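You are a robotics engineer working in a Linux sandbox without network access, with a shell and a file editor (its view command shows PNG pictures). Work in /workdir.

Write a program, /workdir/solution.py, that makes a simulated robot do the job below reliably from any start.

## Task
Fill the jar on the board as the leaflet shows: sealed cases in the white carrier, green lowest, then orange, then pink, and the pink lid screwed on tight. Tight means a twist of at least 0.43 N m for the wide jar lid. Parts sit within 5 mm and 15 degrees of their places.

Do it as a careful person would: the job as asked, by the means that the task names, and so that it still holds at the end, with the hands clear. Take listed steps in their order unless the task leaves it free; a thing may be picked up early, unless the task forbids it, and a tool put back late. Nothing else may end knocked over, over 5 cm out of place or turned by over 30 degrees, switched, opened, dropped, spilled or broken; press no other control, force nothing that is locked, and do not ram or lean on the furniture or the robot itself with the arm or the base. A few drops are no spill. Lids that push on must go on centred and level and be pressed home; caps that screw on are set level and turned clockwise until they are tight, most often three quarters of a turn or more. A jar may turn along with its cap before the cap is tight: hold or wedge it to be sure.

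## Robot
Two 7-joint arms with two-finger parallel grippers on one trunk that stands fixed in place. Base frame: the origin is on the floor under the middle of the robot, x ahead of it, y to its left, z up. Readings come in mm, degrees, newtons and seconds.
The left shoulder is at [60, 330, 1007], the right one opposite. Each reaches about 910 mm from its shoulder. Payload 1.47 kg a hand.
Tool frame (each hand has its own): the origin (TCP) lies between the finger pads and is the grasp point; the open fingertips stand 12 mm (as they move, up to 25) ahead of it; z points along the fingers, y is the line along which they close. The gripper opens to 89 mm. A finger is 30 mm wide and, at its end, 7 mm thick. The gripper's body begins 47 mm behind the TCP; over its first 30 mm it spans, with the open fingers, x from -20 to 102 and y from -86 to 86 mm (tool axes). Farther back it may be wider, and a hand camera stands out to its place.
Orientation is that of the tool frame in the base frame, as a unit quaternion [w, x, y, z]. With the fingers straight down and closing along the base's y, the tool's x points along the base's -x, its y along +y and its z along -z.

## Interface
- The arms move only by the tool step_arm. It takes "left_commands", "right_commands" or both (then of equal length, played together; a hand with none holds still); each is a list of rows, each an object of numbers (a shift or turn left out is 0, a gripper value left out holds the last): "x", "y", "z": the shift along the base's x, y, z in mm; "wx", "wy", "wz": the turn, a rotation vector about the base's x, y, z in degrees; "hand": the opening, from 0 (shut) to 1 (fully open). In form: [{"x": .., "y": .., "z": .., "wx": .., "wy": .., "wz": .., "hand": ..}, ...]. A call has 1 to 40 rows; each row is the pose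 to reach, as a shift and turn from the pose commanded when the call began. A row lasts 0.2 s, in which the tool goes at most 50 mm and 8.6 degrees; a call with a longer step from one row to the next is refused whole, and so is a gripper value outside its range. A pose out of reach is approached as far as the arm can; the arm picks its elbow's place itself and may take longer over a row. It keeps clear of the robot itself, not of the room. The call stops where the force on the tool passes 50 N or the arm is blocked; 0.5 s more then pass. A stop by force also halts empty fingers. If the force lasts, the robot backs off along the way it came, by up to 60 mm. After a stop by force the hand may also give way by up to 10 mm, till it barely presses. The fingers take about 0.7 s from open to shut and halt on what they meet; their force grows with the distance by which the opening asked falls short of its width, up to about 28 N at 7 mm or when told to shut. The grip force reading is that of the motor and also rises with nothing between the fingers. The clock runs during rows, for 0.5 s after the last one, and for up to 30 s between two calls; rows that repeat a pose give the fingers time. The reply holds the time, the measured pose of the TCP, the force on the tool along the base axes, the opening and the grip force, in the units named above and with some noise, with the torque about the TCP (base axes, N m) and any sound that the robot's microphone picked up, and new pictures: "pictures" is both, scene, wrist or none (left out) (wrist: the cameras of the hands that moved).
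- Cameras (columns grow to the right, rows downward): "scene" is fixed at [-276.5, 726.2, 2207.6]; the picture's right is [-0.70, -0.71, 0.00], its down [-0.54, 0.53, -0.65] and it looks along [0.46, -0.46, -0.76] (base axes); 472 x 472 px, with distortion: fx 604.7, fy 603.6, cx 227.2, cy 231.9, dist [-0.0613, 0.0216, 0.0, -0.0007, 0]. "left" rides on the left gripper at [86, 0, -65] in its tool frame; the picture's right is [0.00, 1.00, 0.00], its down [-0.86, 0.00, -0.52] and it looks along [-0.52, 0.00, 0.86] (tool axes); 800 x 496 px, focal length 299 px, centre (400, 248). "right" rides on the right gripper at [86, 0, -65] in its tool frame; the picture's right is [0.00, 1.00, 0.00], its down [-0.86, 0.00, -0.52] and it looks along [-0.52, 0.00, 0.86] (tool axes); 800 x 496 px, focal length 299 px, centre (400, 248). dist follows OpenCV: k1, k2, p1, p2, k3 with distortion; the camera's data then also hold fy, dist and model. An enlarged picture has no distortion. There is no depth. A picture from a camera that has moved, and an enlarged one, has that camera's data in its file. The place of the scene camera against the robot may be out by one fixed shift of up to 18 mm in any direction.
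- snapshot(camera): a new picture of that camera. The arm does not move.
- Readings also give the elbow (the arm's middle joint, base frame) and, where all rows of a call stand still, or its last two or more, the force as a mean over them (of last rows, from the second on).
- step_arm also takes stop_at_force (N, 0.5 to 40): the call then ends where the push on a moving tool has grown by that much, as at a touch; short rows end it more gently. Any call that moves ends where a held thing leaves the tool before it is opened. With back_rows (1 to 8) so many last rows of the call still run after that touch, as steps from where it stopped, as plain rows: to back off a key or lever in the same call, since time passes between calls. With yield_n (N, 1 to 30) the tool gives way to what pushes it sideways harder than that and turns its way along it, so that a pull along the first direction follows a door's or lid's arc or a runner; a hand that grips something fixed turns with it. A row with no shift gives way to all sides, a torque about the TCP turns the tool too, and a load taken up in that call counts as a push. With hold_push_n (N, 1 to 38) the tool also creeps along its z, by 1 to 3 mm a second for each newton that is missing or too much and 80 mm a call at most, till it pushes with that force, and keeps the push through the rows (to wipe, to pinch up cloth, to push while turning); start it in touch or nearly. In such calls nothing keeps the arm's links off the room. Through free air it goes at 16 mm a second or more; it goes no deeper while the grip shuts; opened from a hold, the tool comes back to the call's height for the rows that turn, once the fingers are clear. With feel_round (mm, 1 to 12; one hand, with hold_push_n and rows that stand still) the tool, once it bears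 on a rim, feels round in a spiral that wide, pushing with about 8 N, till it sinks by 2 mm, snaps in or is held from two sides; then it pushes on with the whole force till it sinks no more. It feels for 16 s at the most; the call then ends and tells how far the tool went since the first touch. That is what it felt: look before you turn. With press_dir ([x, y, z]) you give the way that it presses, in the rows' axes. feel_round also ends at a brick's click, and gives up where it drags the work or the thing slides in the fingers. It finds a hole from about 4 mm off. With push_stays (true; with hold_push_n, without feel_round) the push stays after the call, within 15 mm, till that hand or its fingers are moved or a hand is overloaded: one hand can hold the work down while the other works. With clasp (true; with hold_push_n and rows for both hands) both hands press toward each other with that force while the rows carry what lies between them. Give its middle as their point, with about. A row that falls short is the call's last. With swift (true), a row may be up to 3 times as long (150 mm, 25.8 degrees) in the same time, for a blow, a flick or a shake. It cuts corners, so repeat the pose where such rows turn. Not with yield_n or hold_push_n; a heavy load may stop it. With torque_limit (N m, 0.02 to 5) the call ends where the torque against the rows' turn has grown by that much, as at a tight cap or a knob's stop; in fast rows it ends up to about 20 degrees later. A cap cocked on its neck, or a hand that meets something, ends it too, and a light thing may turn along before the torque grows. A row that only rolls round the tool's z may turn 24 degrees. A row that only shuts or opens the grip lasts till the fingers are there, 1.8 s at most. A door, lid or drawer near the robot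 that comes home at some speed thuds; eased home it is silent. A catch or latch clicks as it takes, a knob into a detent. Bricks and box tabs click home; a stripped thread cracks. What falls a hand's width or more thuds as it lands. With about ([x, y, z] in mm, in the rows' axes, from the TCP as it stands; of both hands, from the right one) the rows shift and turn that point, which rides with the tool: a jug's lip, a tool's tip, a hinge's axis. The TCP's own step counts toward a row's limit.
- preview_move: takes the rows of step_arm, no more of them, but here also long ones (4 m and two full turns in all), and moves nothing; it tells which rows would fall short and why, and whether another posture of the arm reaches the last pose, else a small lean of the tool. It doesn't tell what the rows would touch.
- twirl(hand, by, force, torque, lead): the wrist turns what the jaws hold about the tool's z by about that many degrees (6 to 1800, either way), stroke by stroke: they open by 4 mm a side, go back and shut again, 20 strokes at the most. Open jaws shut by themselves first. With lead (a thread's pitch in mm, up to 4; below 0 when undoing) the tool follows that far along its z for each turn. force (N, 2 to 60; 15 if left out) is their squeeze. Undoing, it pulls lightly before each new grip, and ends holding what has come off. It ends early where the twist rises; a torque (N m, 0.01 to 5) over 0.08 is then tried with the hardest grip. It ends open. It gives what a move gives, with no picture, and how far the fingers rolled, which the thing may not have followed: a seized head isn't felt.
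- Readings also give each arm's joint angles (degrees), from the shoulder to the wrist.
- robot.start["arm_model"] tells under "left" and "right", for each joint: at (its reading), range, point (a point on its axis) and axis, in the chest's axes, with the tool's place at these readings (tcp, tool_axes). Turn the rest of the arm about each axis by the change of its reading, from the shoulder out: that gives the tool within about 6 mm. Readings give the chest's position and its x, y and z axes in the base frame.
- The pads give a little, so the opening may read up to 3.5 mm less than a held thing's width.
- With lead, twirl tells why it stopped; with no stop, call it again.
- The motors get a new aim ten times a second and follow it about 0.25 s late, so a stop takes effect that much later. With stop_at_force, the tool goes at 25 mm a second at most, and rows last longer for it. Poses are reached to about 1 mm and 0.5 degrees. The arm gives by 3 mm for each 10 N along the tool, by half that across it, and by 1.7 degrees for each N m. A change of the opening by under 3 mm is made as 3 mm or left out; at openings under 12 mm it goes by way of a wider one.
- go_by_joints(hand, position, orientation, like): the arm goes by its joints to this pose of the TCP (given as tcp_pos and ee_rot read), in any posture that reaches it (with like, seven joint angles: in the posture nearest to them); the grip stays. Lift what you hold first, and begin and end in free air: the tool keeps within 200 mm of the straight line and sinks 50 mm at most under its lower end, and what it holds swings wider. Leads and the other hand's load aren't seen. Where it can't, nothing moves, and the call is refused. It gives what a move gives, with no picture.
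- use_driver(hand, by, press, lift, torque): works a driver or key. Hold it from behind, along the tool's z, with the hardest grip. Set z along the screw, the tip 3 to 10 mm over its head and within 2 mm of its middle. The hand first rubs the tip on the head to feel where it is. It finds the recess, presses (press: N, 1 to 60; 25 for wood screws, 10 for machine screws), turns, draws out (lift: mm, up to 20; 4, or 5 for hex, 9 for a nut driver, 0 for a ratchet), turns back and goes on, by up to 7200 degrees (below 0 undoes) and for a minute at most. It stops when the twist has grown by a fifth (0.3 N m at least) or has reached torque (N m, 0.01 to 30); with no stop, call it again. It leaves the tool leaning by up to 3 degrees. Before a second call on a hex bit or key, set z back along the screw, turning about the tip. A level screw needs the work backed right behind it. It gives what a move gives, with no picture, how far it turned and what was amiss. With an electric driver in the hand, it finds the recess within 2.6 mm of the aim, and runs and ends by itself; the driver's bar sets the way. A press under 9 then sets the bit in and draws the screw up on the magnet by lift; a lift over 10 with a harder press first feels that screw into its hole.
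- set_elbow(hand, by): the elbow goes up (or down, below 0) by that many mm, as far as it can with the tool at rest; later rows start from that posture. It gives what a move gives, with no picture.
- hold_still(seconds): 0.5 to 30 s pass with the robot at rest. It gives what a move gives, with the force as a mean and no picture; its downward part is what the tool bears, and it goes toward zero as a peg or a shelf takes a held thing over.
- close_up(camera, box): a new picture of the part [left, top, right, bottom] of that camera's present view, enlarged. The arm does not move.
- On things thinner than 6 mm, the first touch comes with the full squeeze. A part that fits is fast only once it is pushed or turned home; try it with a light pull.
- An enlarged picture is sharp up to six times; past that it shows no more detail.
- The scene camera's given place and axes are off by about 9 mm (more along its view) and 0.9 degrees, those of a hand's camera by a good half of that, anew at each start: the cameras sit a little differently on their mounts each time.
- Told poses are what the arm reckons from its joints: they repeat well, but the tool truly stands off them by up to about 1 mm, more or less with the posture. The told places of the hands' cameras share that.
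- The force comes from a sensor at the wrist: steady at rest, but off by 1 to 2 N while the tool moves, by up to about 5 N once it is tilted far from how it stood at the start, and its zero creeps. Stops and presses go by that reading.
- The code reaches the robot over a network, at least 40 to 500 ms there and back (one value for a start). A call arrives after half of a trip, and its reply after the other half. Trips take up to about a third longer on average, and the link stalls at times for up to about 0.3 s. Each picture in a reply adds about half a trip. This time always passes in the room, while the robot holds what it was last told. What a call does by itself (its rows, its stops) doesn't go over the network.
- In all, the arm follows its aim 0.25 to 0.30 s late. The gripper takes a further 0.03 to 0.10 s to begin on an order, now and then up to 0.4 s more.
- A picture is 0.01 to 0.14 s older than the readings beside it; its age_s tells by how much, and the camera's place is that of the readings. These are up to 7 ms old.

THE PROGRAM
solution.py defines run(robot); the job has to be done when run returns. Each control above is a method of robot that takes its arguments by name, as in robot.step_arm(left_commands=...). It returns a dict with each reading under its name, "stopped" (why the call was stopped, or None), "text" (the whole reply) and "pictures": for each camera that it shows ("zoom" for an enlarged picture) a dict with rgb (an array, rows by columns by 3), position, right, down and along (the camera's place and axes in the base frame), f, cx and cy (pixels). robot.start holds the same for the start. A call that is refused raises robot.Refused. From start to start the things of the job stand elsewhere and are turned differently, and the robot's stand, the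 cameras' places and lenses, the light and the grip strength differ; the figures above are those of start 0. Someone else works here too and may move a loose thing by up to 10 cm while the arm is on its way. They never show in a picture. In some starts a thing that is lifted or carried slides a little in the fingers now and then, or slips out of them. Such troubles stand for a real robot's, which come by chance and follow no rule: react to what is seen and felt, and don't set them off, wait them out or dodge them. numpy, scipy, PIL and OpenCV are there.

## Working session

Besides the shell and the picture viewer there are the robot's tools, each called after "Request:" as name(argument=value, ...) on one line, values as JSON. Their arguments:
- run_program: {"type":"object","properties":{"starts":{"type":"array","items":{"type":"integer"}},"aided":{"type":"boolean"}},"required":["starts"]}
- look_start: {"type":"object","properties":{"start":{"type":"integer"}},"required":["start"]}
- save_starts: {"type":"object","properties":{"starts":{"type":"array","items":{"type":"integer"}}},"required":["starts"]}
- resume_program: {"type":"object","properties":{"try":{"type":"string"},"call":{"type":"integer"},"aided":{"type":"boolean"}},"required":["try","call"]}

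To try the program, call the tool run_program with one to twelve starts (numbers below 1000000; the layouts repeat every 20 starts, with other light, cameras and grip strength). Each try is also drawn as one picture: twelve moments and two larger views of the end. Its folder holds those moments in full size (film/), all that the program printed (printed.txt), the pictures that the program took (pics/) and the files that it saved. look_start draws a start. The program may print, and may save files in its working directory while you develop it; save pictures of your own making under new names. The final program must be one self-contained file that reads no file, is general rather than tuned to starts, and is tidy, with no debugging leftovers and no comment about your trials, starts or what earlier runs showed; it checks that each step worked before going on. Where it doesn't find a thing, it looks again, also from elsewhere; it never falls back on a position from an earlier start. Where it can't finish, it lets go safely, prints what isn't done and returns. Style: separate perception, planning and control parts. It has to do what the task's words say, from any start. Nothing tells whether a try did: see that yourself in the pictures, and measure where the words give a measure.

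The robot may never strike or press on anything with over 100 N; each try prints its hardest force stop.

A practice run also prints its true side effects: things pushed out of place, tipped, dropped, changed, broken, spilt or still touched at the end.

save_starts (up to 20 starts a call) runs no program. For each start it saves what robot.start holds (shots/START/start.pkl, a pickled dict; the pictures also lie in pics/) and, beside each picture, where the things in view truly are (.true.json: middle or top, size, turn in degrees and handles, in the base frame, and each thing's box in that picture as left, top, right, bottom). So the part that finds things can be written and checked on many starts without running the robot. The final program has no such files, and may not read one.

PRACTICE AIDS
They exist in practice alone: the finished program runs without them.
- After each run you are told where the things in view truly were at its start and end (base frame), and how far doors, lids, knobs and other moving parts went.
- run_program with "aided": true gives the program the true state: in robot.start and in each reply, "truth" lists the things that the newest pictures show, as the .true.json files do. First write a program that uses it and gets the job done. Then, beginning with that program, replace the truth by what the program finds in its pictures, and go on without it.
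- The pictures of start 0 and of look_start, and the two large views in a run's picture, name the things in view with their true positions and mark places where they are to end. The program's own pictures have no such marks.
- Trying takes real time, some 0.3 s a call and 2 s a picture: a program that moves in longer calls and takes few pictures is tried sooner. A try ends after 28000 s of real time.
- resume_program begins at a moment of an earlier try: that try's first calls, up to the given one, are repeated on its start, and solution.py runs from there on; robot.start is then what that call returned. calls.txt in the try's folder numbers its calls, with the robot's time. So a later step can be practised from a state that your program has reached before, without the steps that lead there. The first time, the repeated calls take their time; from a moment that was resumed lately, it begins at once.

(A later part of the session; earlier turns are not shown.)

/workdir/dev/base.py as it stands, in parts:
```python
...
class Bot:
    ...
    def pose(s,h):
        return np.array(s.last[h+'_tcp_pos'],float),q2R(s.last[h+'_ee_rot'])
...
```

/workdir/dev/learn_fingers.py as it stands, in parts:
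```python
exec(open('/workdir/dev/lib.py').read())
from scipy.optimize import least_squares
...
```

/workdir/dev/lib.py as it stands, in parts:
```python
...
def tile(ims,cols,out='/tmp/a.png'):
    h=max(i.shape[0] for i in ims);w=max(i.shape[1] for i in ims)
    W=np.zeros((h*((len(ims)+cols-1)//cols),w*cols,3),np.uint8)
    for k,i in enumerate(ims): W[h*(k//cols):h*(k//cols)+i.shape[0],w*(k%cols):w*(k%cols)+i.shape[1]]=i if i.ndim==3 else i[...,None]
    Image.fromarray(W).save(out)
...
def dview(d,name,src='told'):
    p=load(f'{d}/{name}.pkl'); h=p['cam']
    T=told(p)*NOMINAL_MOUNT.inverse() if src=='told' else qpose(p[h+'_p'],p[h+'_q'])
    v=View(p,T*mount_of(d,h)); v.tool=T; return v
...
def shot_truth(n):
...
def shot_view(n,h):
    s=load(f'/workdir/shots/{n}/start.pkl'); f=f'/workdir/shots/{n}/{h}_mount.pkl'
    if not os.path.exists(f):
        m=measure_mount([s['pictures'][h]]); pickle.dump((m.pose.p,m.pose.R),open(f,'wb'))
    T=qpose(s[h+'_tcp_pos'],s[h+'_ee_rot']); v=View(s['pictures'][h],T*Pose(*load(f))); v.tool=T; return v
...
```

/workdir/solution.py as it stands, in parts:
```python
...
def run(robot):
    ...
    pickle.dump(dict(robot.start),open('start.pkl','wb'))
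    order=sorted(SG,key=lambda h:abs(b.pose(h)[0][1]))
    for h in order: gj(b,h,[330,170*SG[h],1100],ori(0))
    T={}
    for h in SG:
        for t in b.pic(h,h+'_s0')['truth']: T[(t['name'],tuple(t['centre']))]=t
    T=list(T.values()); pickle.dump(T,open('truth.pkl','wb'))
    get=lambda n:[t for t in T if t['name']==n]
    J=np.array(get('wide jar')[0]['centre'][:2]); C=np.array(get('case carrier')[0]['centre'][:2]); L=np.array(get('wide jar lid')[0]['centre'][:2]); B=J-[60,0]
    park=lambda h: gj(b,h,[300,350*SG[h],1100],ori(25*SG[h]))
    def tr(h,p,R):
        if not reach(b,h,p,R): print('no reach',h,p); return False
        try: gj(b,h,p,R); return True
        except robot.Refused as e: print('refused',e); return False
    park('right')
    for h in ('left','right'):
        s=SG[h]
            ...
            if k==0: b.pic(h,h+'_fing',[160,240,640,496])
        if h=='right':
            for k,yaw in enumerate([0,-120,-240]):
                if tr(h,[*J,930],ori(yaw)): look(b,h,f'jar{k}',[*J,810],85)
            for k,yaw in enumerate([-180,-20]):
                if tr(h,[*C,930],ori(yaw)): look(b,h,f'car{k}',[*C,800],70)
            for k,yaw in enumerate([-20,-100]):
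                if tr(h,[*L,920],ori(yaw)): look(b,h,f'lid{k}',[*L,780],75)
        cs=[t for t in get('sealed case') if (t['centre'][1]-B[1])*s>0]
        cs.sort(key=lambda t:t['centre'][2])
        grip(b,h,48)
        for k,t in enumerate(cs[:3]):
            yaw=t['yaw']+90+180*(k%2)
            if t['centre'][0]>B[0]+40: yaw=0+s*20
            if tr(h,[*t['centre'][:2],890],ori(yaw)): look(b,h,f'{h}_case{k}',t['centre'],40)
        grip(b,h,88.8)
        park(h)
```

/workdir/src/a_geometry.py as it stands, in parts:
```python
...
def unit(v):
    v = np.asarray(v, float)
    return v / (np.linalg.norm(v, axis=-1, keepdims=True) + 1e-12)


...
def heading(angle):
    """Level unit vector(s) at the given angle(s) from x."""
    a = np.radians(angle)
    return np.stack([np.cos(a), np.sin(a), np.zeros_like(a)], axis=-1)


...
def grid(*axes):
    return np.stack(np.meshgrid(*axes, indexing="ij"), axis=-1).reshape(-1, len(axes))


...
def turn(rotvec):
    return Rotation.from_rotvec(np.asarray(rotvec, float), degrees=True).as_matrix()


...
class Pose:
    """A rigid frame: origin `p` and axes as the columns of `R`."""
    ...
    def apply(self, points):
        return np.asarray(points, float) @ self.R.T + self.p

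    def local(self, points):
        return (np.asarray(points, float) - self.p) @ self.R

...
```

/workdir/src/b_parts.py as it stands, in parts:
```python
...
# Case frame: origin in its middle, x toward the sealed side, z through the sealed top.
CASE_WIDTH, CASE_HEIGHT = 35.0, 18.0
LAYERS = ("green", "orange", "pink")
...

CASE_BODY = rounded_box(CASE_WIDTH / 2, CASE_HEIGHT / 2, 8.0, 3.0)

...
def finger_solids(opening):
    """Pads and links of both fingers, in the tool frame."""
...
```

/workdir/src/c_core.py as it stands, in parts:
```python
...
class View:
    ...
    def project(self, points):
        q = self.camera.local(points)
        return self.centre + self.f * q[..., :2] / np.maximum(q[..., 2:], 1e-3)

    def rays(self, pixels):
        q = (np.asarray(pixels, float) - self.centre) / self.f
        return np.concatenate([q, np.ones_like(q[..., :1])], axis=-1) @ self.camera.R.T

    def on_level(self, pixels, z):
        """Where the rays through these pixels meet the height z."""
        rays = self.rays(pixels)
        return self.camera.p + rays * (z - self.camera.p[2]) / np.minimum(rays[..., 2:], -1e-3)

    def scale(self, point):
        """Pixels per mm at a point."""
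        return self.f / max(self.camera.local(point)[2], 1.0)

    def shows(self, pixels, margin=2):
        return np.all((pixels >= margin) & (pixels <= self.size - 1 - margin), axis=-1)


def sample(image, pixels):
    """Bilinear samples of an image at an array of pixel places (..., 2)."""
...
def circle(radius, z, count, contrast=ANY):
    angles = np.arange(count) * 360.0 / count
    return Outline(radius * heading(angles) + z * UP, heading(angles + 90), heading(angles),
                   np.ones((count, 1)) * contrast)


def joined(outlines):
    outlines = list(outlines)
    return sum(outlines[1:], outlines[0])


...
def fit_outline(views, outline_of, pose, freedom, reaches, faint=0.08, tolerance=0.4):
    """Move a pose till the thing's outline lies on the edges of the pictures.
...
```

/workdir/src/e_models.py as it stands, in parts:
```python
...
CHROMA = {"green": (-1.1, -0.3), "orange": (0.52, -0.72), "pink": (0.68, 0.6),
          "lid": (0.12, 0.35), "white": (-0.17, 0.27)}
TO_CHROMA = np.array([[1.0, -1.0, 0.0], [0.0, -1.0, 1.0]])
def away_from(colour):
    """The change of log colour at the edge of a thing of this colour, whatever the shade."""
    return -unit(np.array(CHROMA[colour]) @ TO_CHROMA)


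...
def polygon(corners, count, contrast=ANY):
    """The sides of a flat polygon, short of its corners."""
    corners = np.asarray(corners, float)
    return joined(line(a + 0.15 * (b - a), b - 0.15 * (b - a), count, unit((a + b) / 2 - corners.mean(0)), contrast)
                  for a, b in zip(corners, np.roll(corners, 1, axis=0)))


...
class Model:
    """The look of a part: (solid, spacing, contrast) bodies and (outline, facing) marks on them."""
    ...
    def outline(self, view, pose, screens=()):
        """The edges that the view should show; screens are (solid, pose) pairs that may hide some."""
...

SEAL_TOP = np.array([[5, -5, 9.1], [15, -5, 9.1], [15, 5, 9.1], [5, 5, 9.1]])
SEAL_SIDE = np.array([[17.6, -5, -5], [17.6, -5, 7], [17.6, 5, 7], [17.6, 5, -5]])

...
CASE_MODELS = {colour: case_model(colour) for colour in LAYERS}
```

```bash
cd /workdir; python - <<'E'
s=open('src/e_models.py').read()
s=s.replace("SEAL_TOP = np.array([[5, -5, 9.1], [15, -5, 9.1], [15, 5, 9.1], [5, 5, 9.1]])","SEAL_TOP = np.array([[5.7, -5.15, 9.3], [15.6, -5.15, 9.3], [15.6, 5.15, 9.3], [5.7, 5.15, 9.3]])")
s=s.replace("SEAL_SIDE = np.array([[17.6, -5, -5], [17.6, -5, 7], [17.6, 5, 7], [17.6, 5, -5]])","SEAL_SIDE = np.array([[17.2, -5.15, -6.2], [17.2, -5.15, 6.8], [17.2, 5.15, 6.8], [17.2, 5.15, -6.2]])")
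open('src/e_models.py','w').write(s)
s=open('src/b_parts.py').read()
s=s.replace("CASE_WIDTH, CASE_HEIGHT = 35.0, 18.0","CASE_WIDTH, CASE_HEIGHT = 34.5, 18.0").replace("CASE_HEIGHT / 2, 8.0, 3.0","CASE_HEIGHT / 2 + 0.1, 7.3, 3.0")
open('src/b_parts.py','w').write(s)
E
cat > /tmp/t.py <<'E'
exec(open('/workdir/dev/lib.py').read())
im=np.full((900,1500,3),255,np.uint8); f=lambda p:(int(750-p[1]*1.5),int(480-p[0]*1.5))
cv2.rectangle(im,f([-195,-280]),f([75,280]),(200,160,100)); cv2.circle(im,f([0,0]),95,(0,0,0))
other={}
for n in range(20):
    T=shot_truth(n); J=[t for t in T if t['name']=='jar board'][0]['centre']; J=np.array([J[0]+60,J[1],761])
    print(n,J[:2],'cases',len([t for t in T if t['name']=='sealed case']),'tilts',[t['tilt'] for t in T if t['name']=='sealed case' and t['tilt']],'lid',[(np.subtract(t['centre'],J),t['tilt']) for t in T if t['name']=='wide jar lid'],'car',[(np.subtract(t['centre'],J),t['tilt']) for t in T if t['name']=='case carrier'])
    for t in T:
        c=np.subtract(t['centre'],J)
        if t['name']=='sealed case':
            cv2.polylines(im,[np.array([f(c+24*heading(t['yaw']+45+90*k)) for k in range(4)])],True,(255,0,0) if t['tilt'] else (0,160,0) if c[2]>5 else (0,0,255)); cv2.putText(im,str(n),(f(c)[0]-8,f(c)[1]+4),0,.4,(0,0,0))
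        elif t['name']=='wide jar lid': cv2.circle(im,f(c),90,(255,150,255))
        elif t['name']=='case carrier': cv2.circle(im,f(c),75,(150,150,150))
        elif 'size' in t: other.setdefault(t['name'],set()).add((*np.round(c).tolist(),*t['size'],t['yaw']))
for k,v in other.items(): print(k,len(v),sorted(v)[:2],sorted(v)[-1])
tile([im],1)
E
python /tmp/t.py
```

```text
0 [637.  10.] cases 9 tilts [] lid [(array([ -10., -240.,   21.]), 0)] car [(array([-153.,  -12.,   44.]), 0)]
1 [587. -40.] cases 9 tilts [22, 28] lid [(array([  -2., -185.,   21.]), 0)] car [(array([-132.,    0.,   44.]), 0)]
2 [437. -40.] cases 9 tilts [27] lid [(array([ -30., -263.,   21.]), 0)] car [(array([-132.,    0.,   44.]), 0)]
3 [487.  60.] cases 9 tilts [20, 22, 27] lid [(array([ -32., -291.,   19.]), 9)] car [(array([-175.,   27.,   44.]), 0)]
4 [487.  10.] cases 9 tilts [25] lid [(array([  -2., -185.,   21.]), 0)] car [(array([-132.,    0.,   44.]), 0)]
5 [437.  60.] cases 9 tilts [] lid [(array([ -18., -286.,   20.]), 10)] car [(array([-132.,    0.,   44.]), 0)]
6 [487.  10.] cases 9 tilts [25] lid [(array([ -11., -205.,   21.]), 0)] car [(array([-132.,    0.,   44.]), 0)]
7 [487.  60.] cases 9 tilts [22, 25, 25] lid [(array([ -41., -234.,   21.]), 0)] car [(array([-143.,   29.,   44.]), 0)]
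8 [437.  10.] cases 9 tilts [24, 22] lid [(array([ -17., -213.,   21.]), 0)] car [(array([-171.,  -19.,   44.]), 0)]
9 [437. -40.] cases 9 tilts [23, 26, 22] lid [(array([  -2., -185.,   21.]), 0)] car [(array([-132.,    0.,   44.]), 0)]
10 [487.  10.] cases 9 tilts [26, 27] lid [(array([ -28., -243.,   21.]), 0)] car [(array([-143.,  -46.,   44.]), 0)]
11 [687. -40.] cases 9 tilts [29] lid [(array([ -11., -168.,   21.]), 0)] car [(array([-131.,   22.,   44.]), 0)]
12 [487.  10.] cases 9 tilts [29, 24] lid [(array([  -2., -185.,   21.]), 0)] car [(array([-132.,    0.,   44.]), 0)]
13 [537. -40.] cases 9 tilts [23, 28] lid [(array([  -6., -223.,   21.]), 0)] car [(array([-132.,    0.,   44.]), 0)]
14 [437.  60.] cases 9 tilts [25, 22, 23] lid [(array([  -2., -185.,   21.]), 0)] car [(array([-132.,    0.,   44.]), 0)]
15 [637.  10.] cases 9 tilts [23, 24] lid [(array([ -12., -271.,   21.]), 0)] car [(array([-132.,    0.,   44.]), 0)]
16 [437. -40.] cases 9 tilts [24, 22] lid [(array([  -4., -249.,   21.]), 0)] car [(array([-158.,    3.,   44.]), 0)]
17 [487.  60.] cases 9 tilts [23] lid [(array([ -12., -293.,   19.]), 9)] car [(array([-132.,    0.,   44.]), 0)]
18 [487.  60.] cases 9 tilts [22, 25, 23] lid [(array([ -31., -223.,   21.]), 0)] car [(array([-132.,    0.,   44.]), 0)]
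19 [437. -90.] cases 9 tilts [27, 25] lid [(array([ -10., -267.,   21.]), 0)] car [(array([-132.,    0.,   44.]), 0)]
jar board 1 [(-60.0, 0.0, -2.0, 560.0, 270.0, 18.0, -90.0)] (-60.0, 0.0, -2.0, 560.0, 270.0, 18.0, -90.0)
wide jar 1 [(0.0, 0.0, 49.0, 126.0, 126.0, 98.0, -90.0)] (0.0, 0.0, 49.0, 126.0, 126.0, 98.0, -90.0)
jar lid 1 [(168.0, -58.0, 98.0, 79.0, 79.0, 44.0, -160.0)] (168.0, -58.0, 98.0, 79.0, 79.0, 44.0, -160.0)
spare case 1 [(116.0, 332.0, -2.0, 35.0, 35.0, 10.0, -96.0)] (116.0, 332.0, -2.0, 35.0, 35.0, 10.0, -96.0)
jar leaflet 1 [(183.0, -335.0, 122.0, 420.0, 193.0, 265.0, -90.0)] (183.0, -335.0, 122.0, 420.0, 193.0, 265.0, -90.0)
knobbed jar 1 [(168.0, -58.0, 39.0, 99.0, 99.0, 100.0, -160.0)] (168.0, -58.0, 39.0, 99.0, 99.0, 100.0, -160.0)
```

View /tmp/a.png

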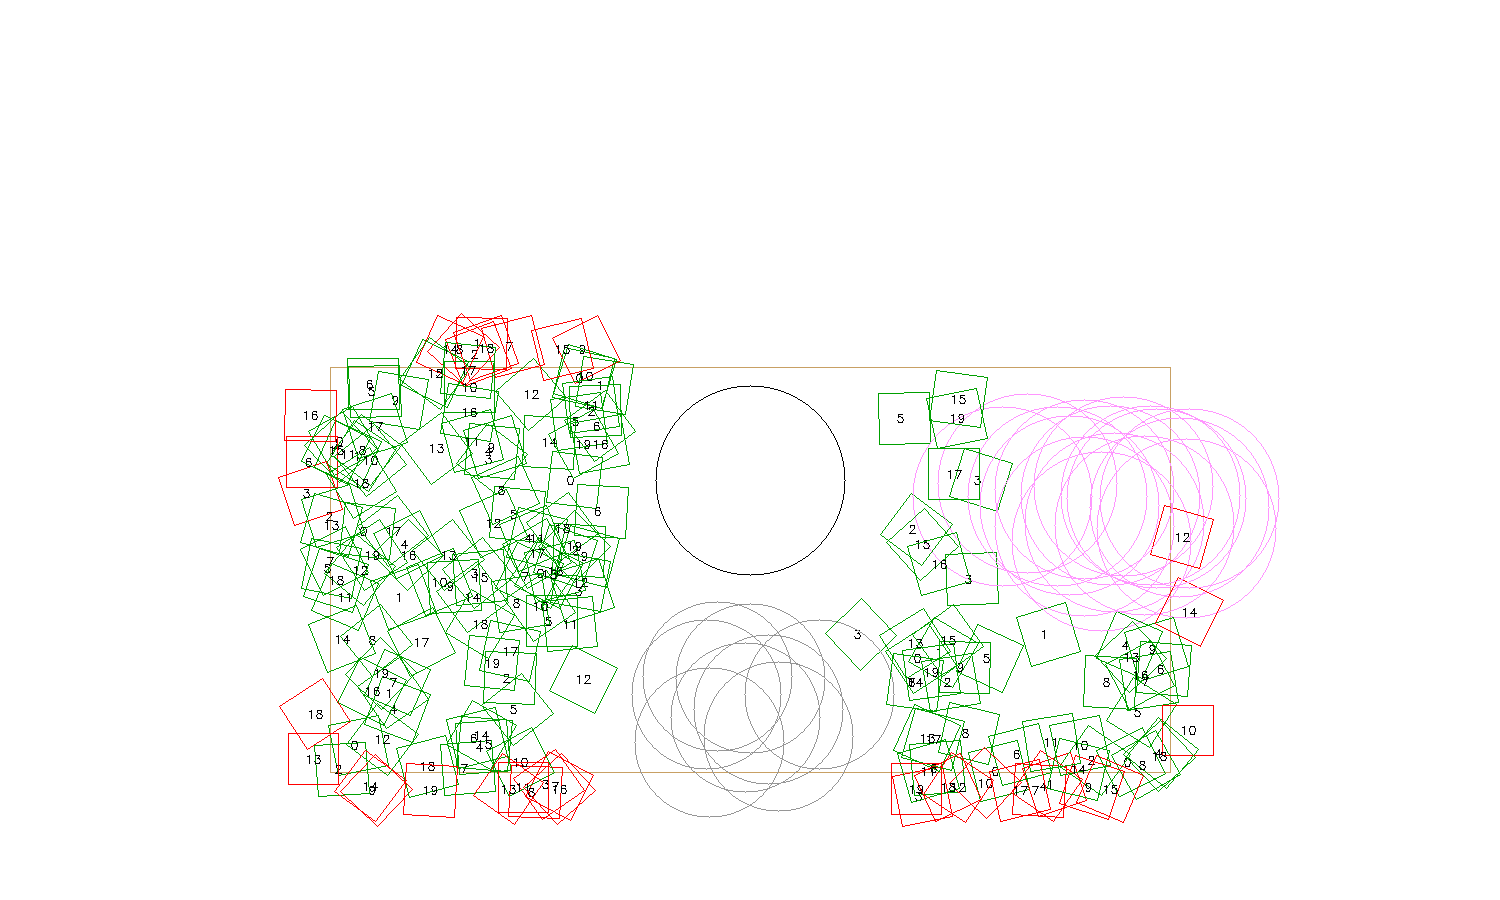

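```bash
cd /workdir; cat >> src/e_models.py <<'E'

OFF_WHITE = unit(away_from("white") - 0.35 * BRIGHTER)
CARRIER_MODEL = Model(
    [(CARRIER_DISC, 5.0, OFF_WHITE), (CARRIER_POST, 4.0, ANY), (CARRIER_KNOB, 2.0, ANY)]
    + [(pin, 4.0, OFF_WHITE) for pin in CARRIER_PINS],
    [(polygon(CARRIER_POST.corners[3:], 5), UP)])

LID_MODEL = Model([(LID_CAP, 4.0, away_from("lid"))])

BOARD_EDGES = polygon([[BOARD_X[i], BOARD_Y[j], 0] for i, j in ((0, 0), (1, 0), (1, 1), (0, 1))], 24,
                      unit([0.4, 0.4, -0.8]))
JAR_MODEL = Model([(JAR_FOOT, 5.0, away_from("white"))] + [(chock, 3.0, BRIGHTER) for chock in CHOCKS])


def jar_outline(view, pose, screens=()):
    """Foot, chocks and those stretches of the rim that the thread does not cross."""
    eye = unit(pose.local(view.camera.p)[:2])
    outer = circle(JAR_MOUTH + 2, JAR_HEIGHT, 90, away_from("white"))
    inner = circle(JAR_MOUTH, JAR_HEIGHT, 90, -away_from("white"))
    rim = outer[outer.outward[:, :2] @ eye < -0.1] + inner[inner.outward[:, :2] @ eye > 0.7]
    return Model(JAR_MODEL.bodies, [(rim, UP)]).outline(view, pose, screens)
E
cat > src/f_find.py <<'E'
# =====================================================================================
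# Perception: finding the parts
# =====================================================================================


def hidden(view, points):
    """Which points lie outside the picture or behind the hand."""
    flat = points.reshape(-1, 3)
    out = ~view.shows(view.project(flat))
    for solid, where in view.screens:
        pixels = view.project(where.apply(solid.corners))
        mask = np.zeros(view.rgb.shape[:2], np.uint8)
        cv2.fillConvexPoly(mask, cv2.convexHull(np.clip(pixels, -1e4, 1e4).astype(np.int32)), 1)
        out |= sample(cv2.dilate(mask, np.ones((5, 5))), view.project(flat)) > 0
    return out.reshape(points.shape[:-1])


def sweep(views, outline, z, xs, ys):
    """How well a flat outline at height z matches the pictures at each place of a grid."""
    step = xs[1] - xs[0]
    cells = np.round(outline.points[:, :2] / step).astype(int)
    pad = np.abs(cells).max(0)
    gx, gy = (np.arange(-p, len(a) + p) * step + a[0] for a, p in zip((xs, ys), pad))
    plane = grid(gx, gy, [z]).reshape(len(gx), len(gy), 3)
    normals = outline.tangents[:, 1::-1] * [1, -1]
    normals = normals * np.sign((normals * outline.outward[:, :2]).sum(1))[:, None]
    score = np.zeros((len(xs), len(ys)), np.float32)
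    for view in views:
        top = cv2.GaussianBlur(sample(view.log, view.project(plane)), (0, 0), 0.8)
        seen = ndimage.binary_erosion(~hidden(view, plane), iterations=2)
        slopes = np.concatenate(np.gradient(top, axis=(0, 1)), axis=2) * seen[..., None]
        for (i, j), normal, contrast in zip(cells + pad, normals, outline.contrast):
            direction = np.outer(normal, contrast).ravel().astype(np.float32)
            score += np.tanh(slopes[i:i + len(xs), j:j + len(ys)] @ direction / 0.025)
    return score / (len(cells) * len(views))


def peaks(score, xs, ys, count, apart):
    size = int(apart / (xs[1] - xs[0]))
    spots = np.argwhere(score == ndimage.maximum_filter(score, size))
    spots = sorted(spots, key=lambda ij: -score[tuple(ij)])[:count]
    return [(score[i, j], xs[i], ys[j]) for i, j in spots]


def find_board(views, heights=np.arange(737.0, 790.0, 8.0)):
    """The board's frame, from its edges, the chocks and the jar's foot."""
    chocks = joined(polygon(chock.corners[[1, 3, 7, 5]], 3, BRIGHTER) for chock in CHOCKS)
    pattern = BOARD_EDGES + chocks + polygon(JAR_FOOT.corners[8:], 3, away_from("white"))
    xs, ys = np.arange(300.0, 850.0, 4.0), np.arange(-300.0, 300.0, 4.0)
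    _, x, y, z = max(peaks(sweep(views, pattern, z, xs, ys), xs, ys, 1, 40)[0] + (z,) for z in heights)
    return fit_outline(views, lambda view, pose: BOARD_EDGES + JAR_MODEL.outline(view, pose),
                       Pose([x, y, z]), [10, 10, 10, 0, 0, 3], [8, 6, 4, 3, 2], tolerance=1.2)


def fit_jar(views, pose, screens=()):
    return fit_outline(views, lambda view, at: jar_outline(view, at, screens), pose,
                       [3, 3, 2, 0, 0, 1], [3, 2, 1.2, 0.8], faint=0.03, tolerance=0.5)


def chroma(view):
    return view.log @ TO_CHROMA.T.astype(np.float32) - view.board_chroma.astype(np.float32)


def board_chroma(view, board):
    """The colour of the bare board as this camera sees it."""
    points = board.apply(grid(np.arange(*BOARD_X, 6.0), np.arange(*BOARD_Y, 6.0), [0]))
    return np.median(sample(view.log, view.project(points[~hidden(view, points)])), axis=0) @ TO_CHROMA.T


def colour_mask(view, colour):
    u, v = np.moveaxis(cv2.GaussianBlur(chroma(view), (0, 0), 0.7), 2, 0)
    tint = u + 0.4 * v  # the same in warm and in cool light
    return {"green": tint < -0.5,
            "orange": (u > 0.27) & (v < 0.1 - 0.6 * u) & (u > -0.4 * v),
            "pink": (tint > 0.5) & (v > 0.15),
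            "lid": (tint > 0.13) & (tint < 0.45) & (v > 0.1 + 0.3 * u)}[colour]


def blobs(view, colour, z, areas):
    """Convex hulls of the patches of a colour whose size (mm², at height z) lies within `areas`."""
    size = max(1, int(1.5 * view.scale(view.on_level(view.size / 2, z)))) | 1
    mask = cv2.morphologyEx(colour_mask(view, colour).astype(np.uint8), cv2.MORPH_OPEN, np.ones((size, size)))
    mask = cv2.morphologyEx(mask, cv2.MORPH_CLOSE, np.ones((size + 2, size + 2)))
    found = []
    for contour in cv2.findContours(mask, cv2.RETR_EXTERNAL, cv2.CHAIN_APPROX_SIMPLE)[0]:
        hull = cv2.convexHull(contour)[:, 0].astype(float)
        middle = view.on_level((hull.min(0) + hull.max(0)) / 2, z)
        slant = view.camera.local(middle)[2] / np.linalg.norm(middle - view.camera.p)
        if areas[0] < cv2.contourArea(hull.astype(np.float32)) * slant / view.scale(middle) ** 2 < areas[1]:
            found.append((hull, middle))
    return found


def leanings(tilts):
    """Turns that lean the z axis by each of the tilts, toward all sides."""
    return np.array([turn(tilt * heading(side)) for tilt in tilts
                     for side in np.linspace(0, 360, max(1, round(26 * np.sin(np.radians(tilt)))), endpoint=False)])


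CASE_TURNS = np.array([lean @ turn([0, 0, yaw]) for lean in leanings([0, 13, 26, 40, 90, 154, 167, 180])
                       for yaw in range(0, 360, 10)])
LID_TURNS = leanings([0, 6, 12, 18])


def match_hull(view, hull, middle, solid, turns):
    """For each turn of a solid, where it best fills a patch's hull, and by how much (mm) it misses."""
    ray = unit(middle - view.camera.p)
    across = unit(np.cross(view.camera.R[:, 1], ray))
    axes = np.c_[across, np.cross(ray, across), ray]
    ways = heading(np.arange(0, 360, 15.0))[:, :2]
    seen = view.rays(hull) @ axes
    reach = (seen[:, :2] / seen[:, 2:] @ ways.T).max(0) + 0.5 / view.f
    distance = np.linalg.norm(middle - view.camera.p)
    corners = (solid.corners @ turns.transpose(0, 2, 1) @ axes).astype(np.float32)
    model = (corners[..., :2] / (distance + corners[..., 2:]) @ ways.T.astype(np.float32)).max(1)
    design = np.concatenate([np.broadcast_to(ways, model.shape + (2,)), model[..., None]], axis=2)
    normal = design.transpose(0, 2, 1)
    answer = np.linalg.solve(normal @ design, (normal @ reach)[..., None])
    miss = np.sqrt((((design @ answer)[..., 0] - reach) ** 2).mean(1)) * distance
    answer = answer[..., 0]
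    places = view.camera.p + np.c_[answer[:, :2], np.ones(len(turns))] @ axes.T * distance / answer[:, 2:]
    return places, miss


def seal_match(view, colour, places, turns):
    """For each pose of a case: paleness where its seals would be, less that beside them."""
    paleness = np.clip(1 - chroma(view) @ np.float32(CHROMA[colour]) / np.sum(np.square(CHROMA[colour])), 0, 1)
    score = np.zeros(len(turns))
    for corners, facing in ((SEAL_TOP, UP), (SEAL_SIDE, heading(0))):
        middle = corners.mean(0)
        on = middle + 0.6 * (np.r_[corners, [middle]] - middle)
        beside = np.concatenate([middle + 0.3 * (corners - middle) + [0, side, 0] for side in (-8, 8)])
        values = sample(paleness, view.project(places[:, None] + np.r_[on, beside] @ turns.transpose(0, 2, 1)))
        shown = (unit(view.camera.p - places) * (turns @ facing)).sum(1)
        score += (values[:, :len(on)].mean(1) - values[:, len(on):].mean(1) - 0.25) * np.clip(2 * shown - 0.2, 0, 1)
    return score


def fit_case(views, colour, pose, freedom=(4, 4, 6, 12, 12, 10), screens=(), reaches=(2.5, 1.8, 1.2, 0.8)):
    blur = 1.0 / views[0].scale(pose.p)
    return fit_outline(views, lambda view, at: CASE_MODELS[colour].outline(view, at, screens), pose, freedom,
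                       reaches, faint=0.06, tolerance=max(0.4, 0.6 * blur))


def find_cases(view, colour, z, wanted, tries):
    """Poses of the cases of a colour in one picture; `wanted` picks the patches by their place."""
    found = []
    for hull, middle in blobs(view, colour, z, (450, 2300)):
        if not wanted(middle):
            continue
        places, miss = match_hull(view, hull, middle, CASE_BODY, CASE_TURNS)
        cost = miss - 1.5 * seal_match(view, colour, places, CASE_TURNS) + 0.15 * (1 - CASE_TURNS[:, 2, 2])
        fits = []
        for _ in range(tries):
            best = np.argmin(cost)
            fits.append(fit_case([view], colour, Pose(places[best], CASE_TURNS[best])))
            fits[-1].merit = fits[-1].support + 0.2 * seal_match(
                view, colour, fits[-1].pose.p[None], fits[-1].pose.R[None])[0]
            cost[(CASE_TURNS * CASE_TURNS[best]).sum((1, 2)) > 1 + 2 * np.cos(np.radians(20))] = np.inf
        found.append(max(fits, key=lambda fit: fit.merit))
    return found
E
cat > /tmp/t.py <<'E'
exec(open('/workdir/dev/lib.py').read())
for n in (25,3,28,14,11,35):
    d=f'/workdir/runs/009_start{n}'
    vs=[dview(d,h+'_s0') for h in('left','right')]
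    for v in vs: v.screens=[(s,v.tool) for s in finger_solids(88.8)]
    t=time.time(); f=find_board(vs); T=shot_truth(n); J=[t for t in T if t['name']=='wide jar'][0]['centre']
    print(n,f.pose.p-[*J[:2],761],f.pose.yaw,'%.2f'%f.support,'%.1fs'%(time.time()-t),[board_chroma(v,f.pose) for v in vs])
for n in range(40):
    vs=[shot_view(n,h) for h in('left','right')]
    for v in vs: v.screens=[(s,v.tool) for s in finger_solids(88.8)]
    t=time.time(); f=find_board(vs,[753.,761,769]); T=shot_truth(n); J=[t for t in T if t['name']=='wide jar'][0]['centre']
    print(n,f.pose.p-[*J[:2],761],'%.2f'%f.pose.yaw,'%.2f'%f.support,'%.1fs'%(time.time()-t))
E
python /tmp/t.py
```

```text
25 [-0.75 -0.87 -0.35] -0.011186918111013706 0.59 1.1s [array([ 0.29, -0.37]), array([ 0.48, -0.45])]
3 [-2.06 -2.2   0.04] -0.49595110161541894 0.46 1.1s [array([ 0.19, -0.24]), array([ 0.17, -0.25])]
28 [ 0.81 -1.74 -3.74] 0.7213476070716786 0.43 1.1s [array([ 0.26, -0.36]), array([ 0.28, -0.38])]
14 [-0.91 -4.03 -2.35] -0.04836684261138919 0.49 1.1s [array([ 0.26, -0.31]), array([ 0.27, -0.32])]
11 [-5.49  2.37  0.99] 0.1469054469178326 0.42 1.2s [array([ 0.25, -0.3 ]), array([ 0.28, -0.39])]
35 [-1.24 -1.77 -0.33] -0.2080766437388309 0.50 1.1s [array([ 0.15, -0.19]), array([ 0.24, -0.22])]
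0 [ 1.99 -2.77 -0.36] -0.17 0.39 0.6s
1 [-1.71  0.8   0.  ] 0.06 0.58 0.5s
2 [-1.05 -0.33 -3.69] 0.08 0.47 0.6s
3 [-2.54 -1.24  1.8 ] -0.49 0.47 0.5s
4 [ 0.55 -1.32 -1.58] 0.02 0.50 0.6s
5 [-0.43  0.61 -2.1 ] -0.00 0.56 0.5s
6 [ 0.08 -0.52 -0.97] 0.18 0.56 0.5s
7 [ 0.29 -0.46  0.46] 0.14 0.56 0.5s
8 [ 0.24 -0.71 -1.61] 0.12 0.58 0.6s
9 [-1.1  -0.78 -0.95] -0.16 0.63 0.6s
10 [ 0.79  0.29 -2.4 ] 0.32 0.56 0.5s
11 [-4.98  1.53  1.59] -0.17 0.44 0.5s
12 [ 0.63 -0.91 -1.35] -0.04 0.52 0.6s
13 [ 1.02 -1.66  1.43] 0.10 0.55 0.5s
14 [-1.94 -2.57  0.5 ] -0.27 0.53 0.6s
15 [ 1.32 -0.63  0.06] -0.08 0.55 0.5s
16 [-0.84 -0.55 -0.11] -0.28 0.59 0.5s
17 [-0.75  0.7  -2.19] 0.74 0.44 0.6s
18 [ 1.91 -0.91 -1.87] -0.19 0.58 0.5s
19 [ 1.61 -0.1  -2.3 ] 0.06 0.59 0.5s
20 [ 0.64 -0.58  1.79] -0.07 0.45 0.5s
21 [ 1.13  0.14 -1.73] 0.13 0.52 0.5s
22 [ 2.44  0.89 -4.39] -0.27 0.47 0.6s
23 [ 2.22  0.3  -3.38] 0.17 0.52 0.5s
24 [-0.43  1.65 -0.47] 0.14 0.48 0.5s
25 [-1.1   0.16  0.05] 0.16 0.58 0.5s
26 [-4.37  0.89  0.45] 0.44 0.51 0.5s
27 [-4.74 -0.57 -1.68] 0.14 0.43 0.5s
28 [ 1.17 -1.04 -3.22] 0.61 0.51 0.5s
29 [-1.6  -0.17 -2.23] -0.07 0.60 0.5s
30 [-0.83  0.11  1.09] 0.24 0.58 0.5s
31 [ 0.89 -1.57 -4.59] -0.19 0.39 0.6s
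32 [-2.15 -1.3  -1.68] 0.01 0.41 0.6s
33 [-0.08 -1.8  -2.34] -0.12 0.55 0.5s
34 [-0.62 -1.1  -0.14] -0.10 0.60 0.6s
35 [-1.52 -0.78 -0.11] -0.04 0.54 0.6s
36 [-2.91  0.48 -0.74] -0.01 0.42 0.5s
37 [-0.65 -1.05 -0.34] -0.30 0.58 0.5s
38 [-1.65 -0.35  0.67] 0.30 0.44 0.5s
39 [ 0.71 -1.47 -1.07] -0.07 0.50 0.5s
```

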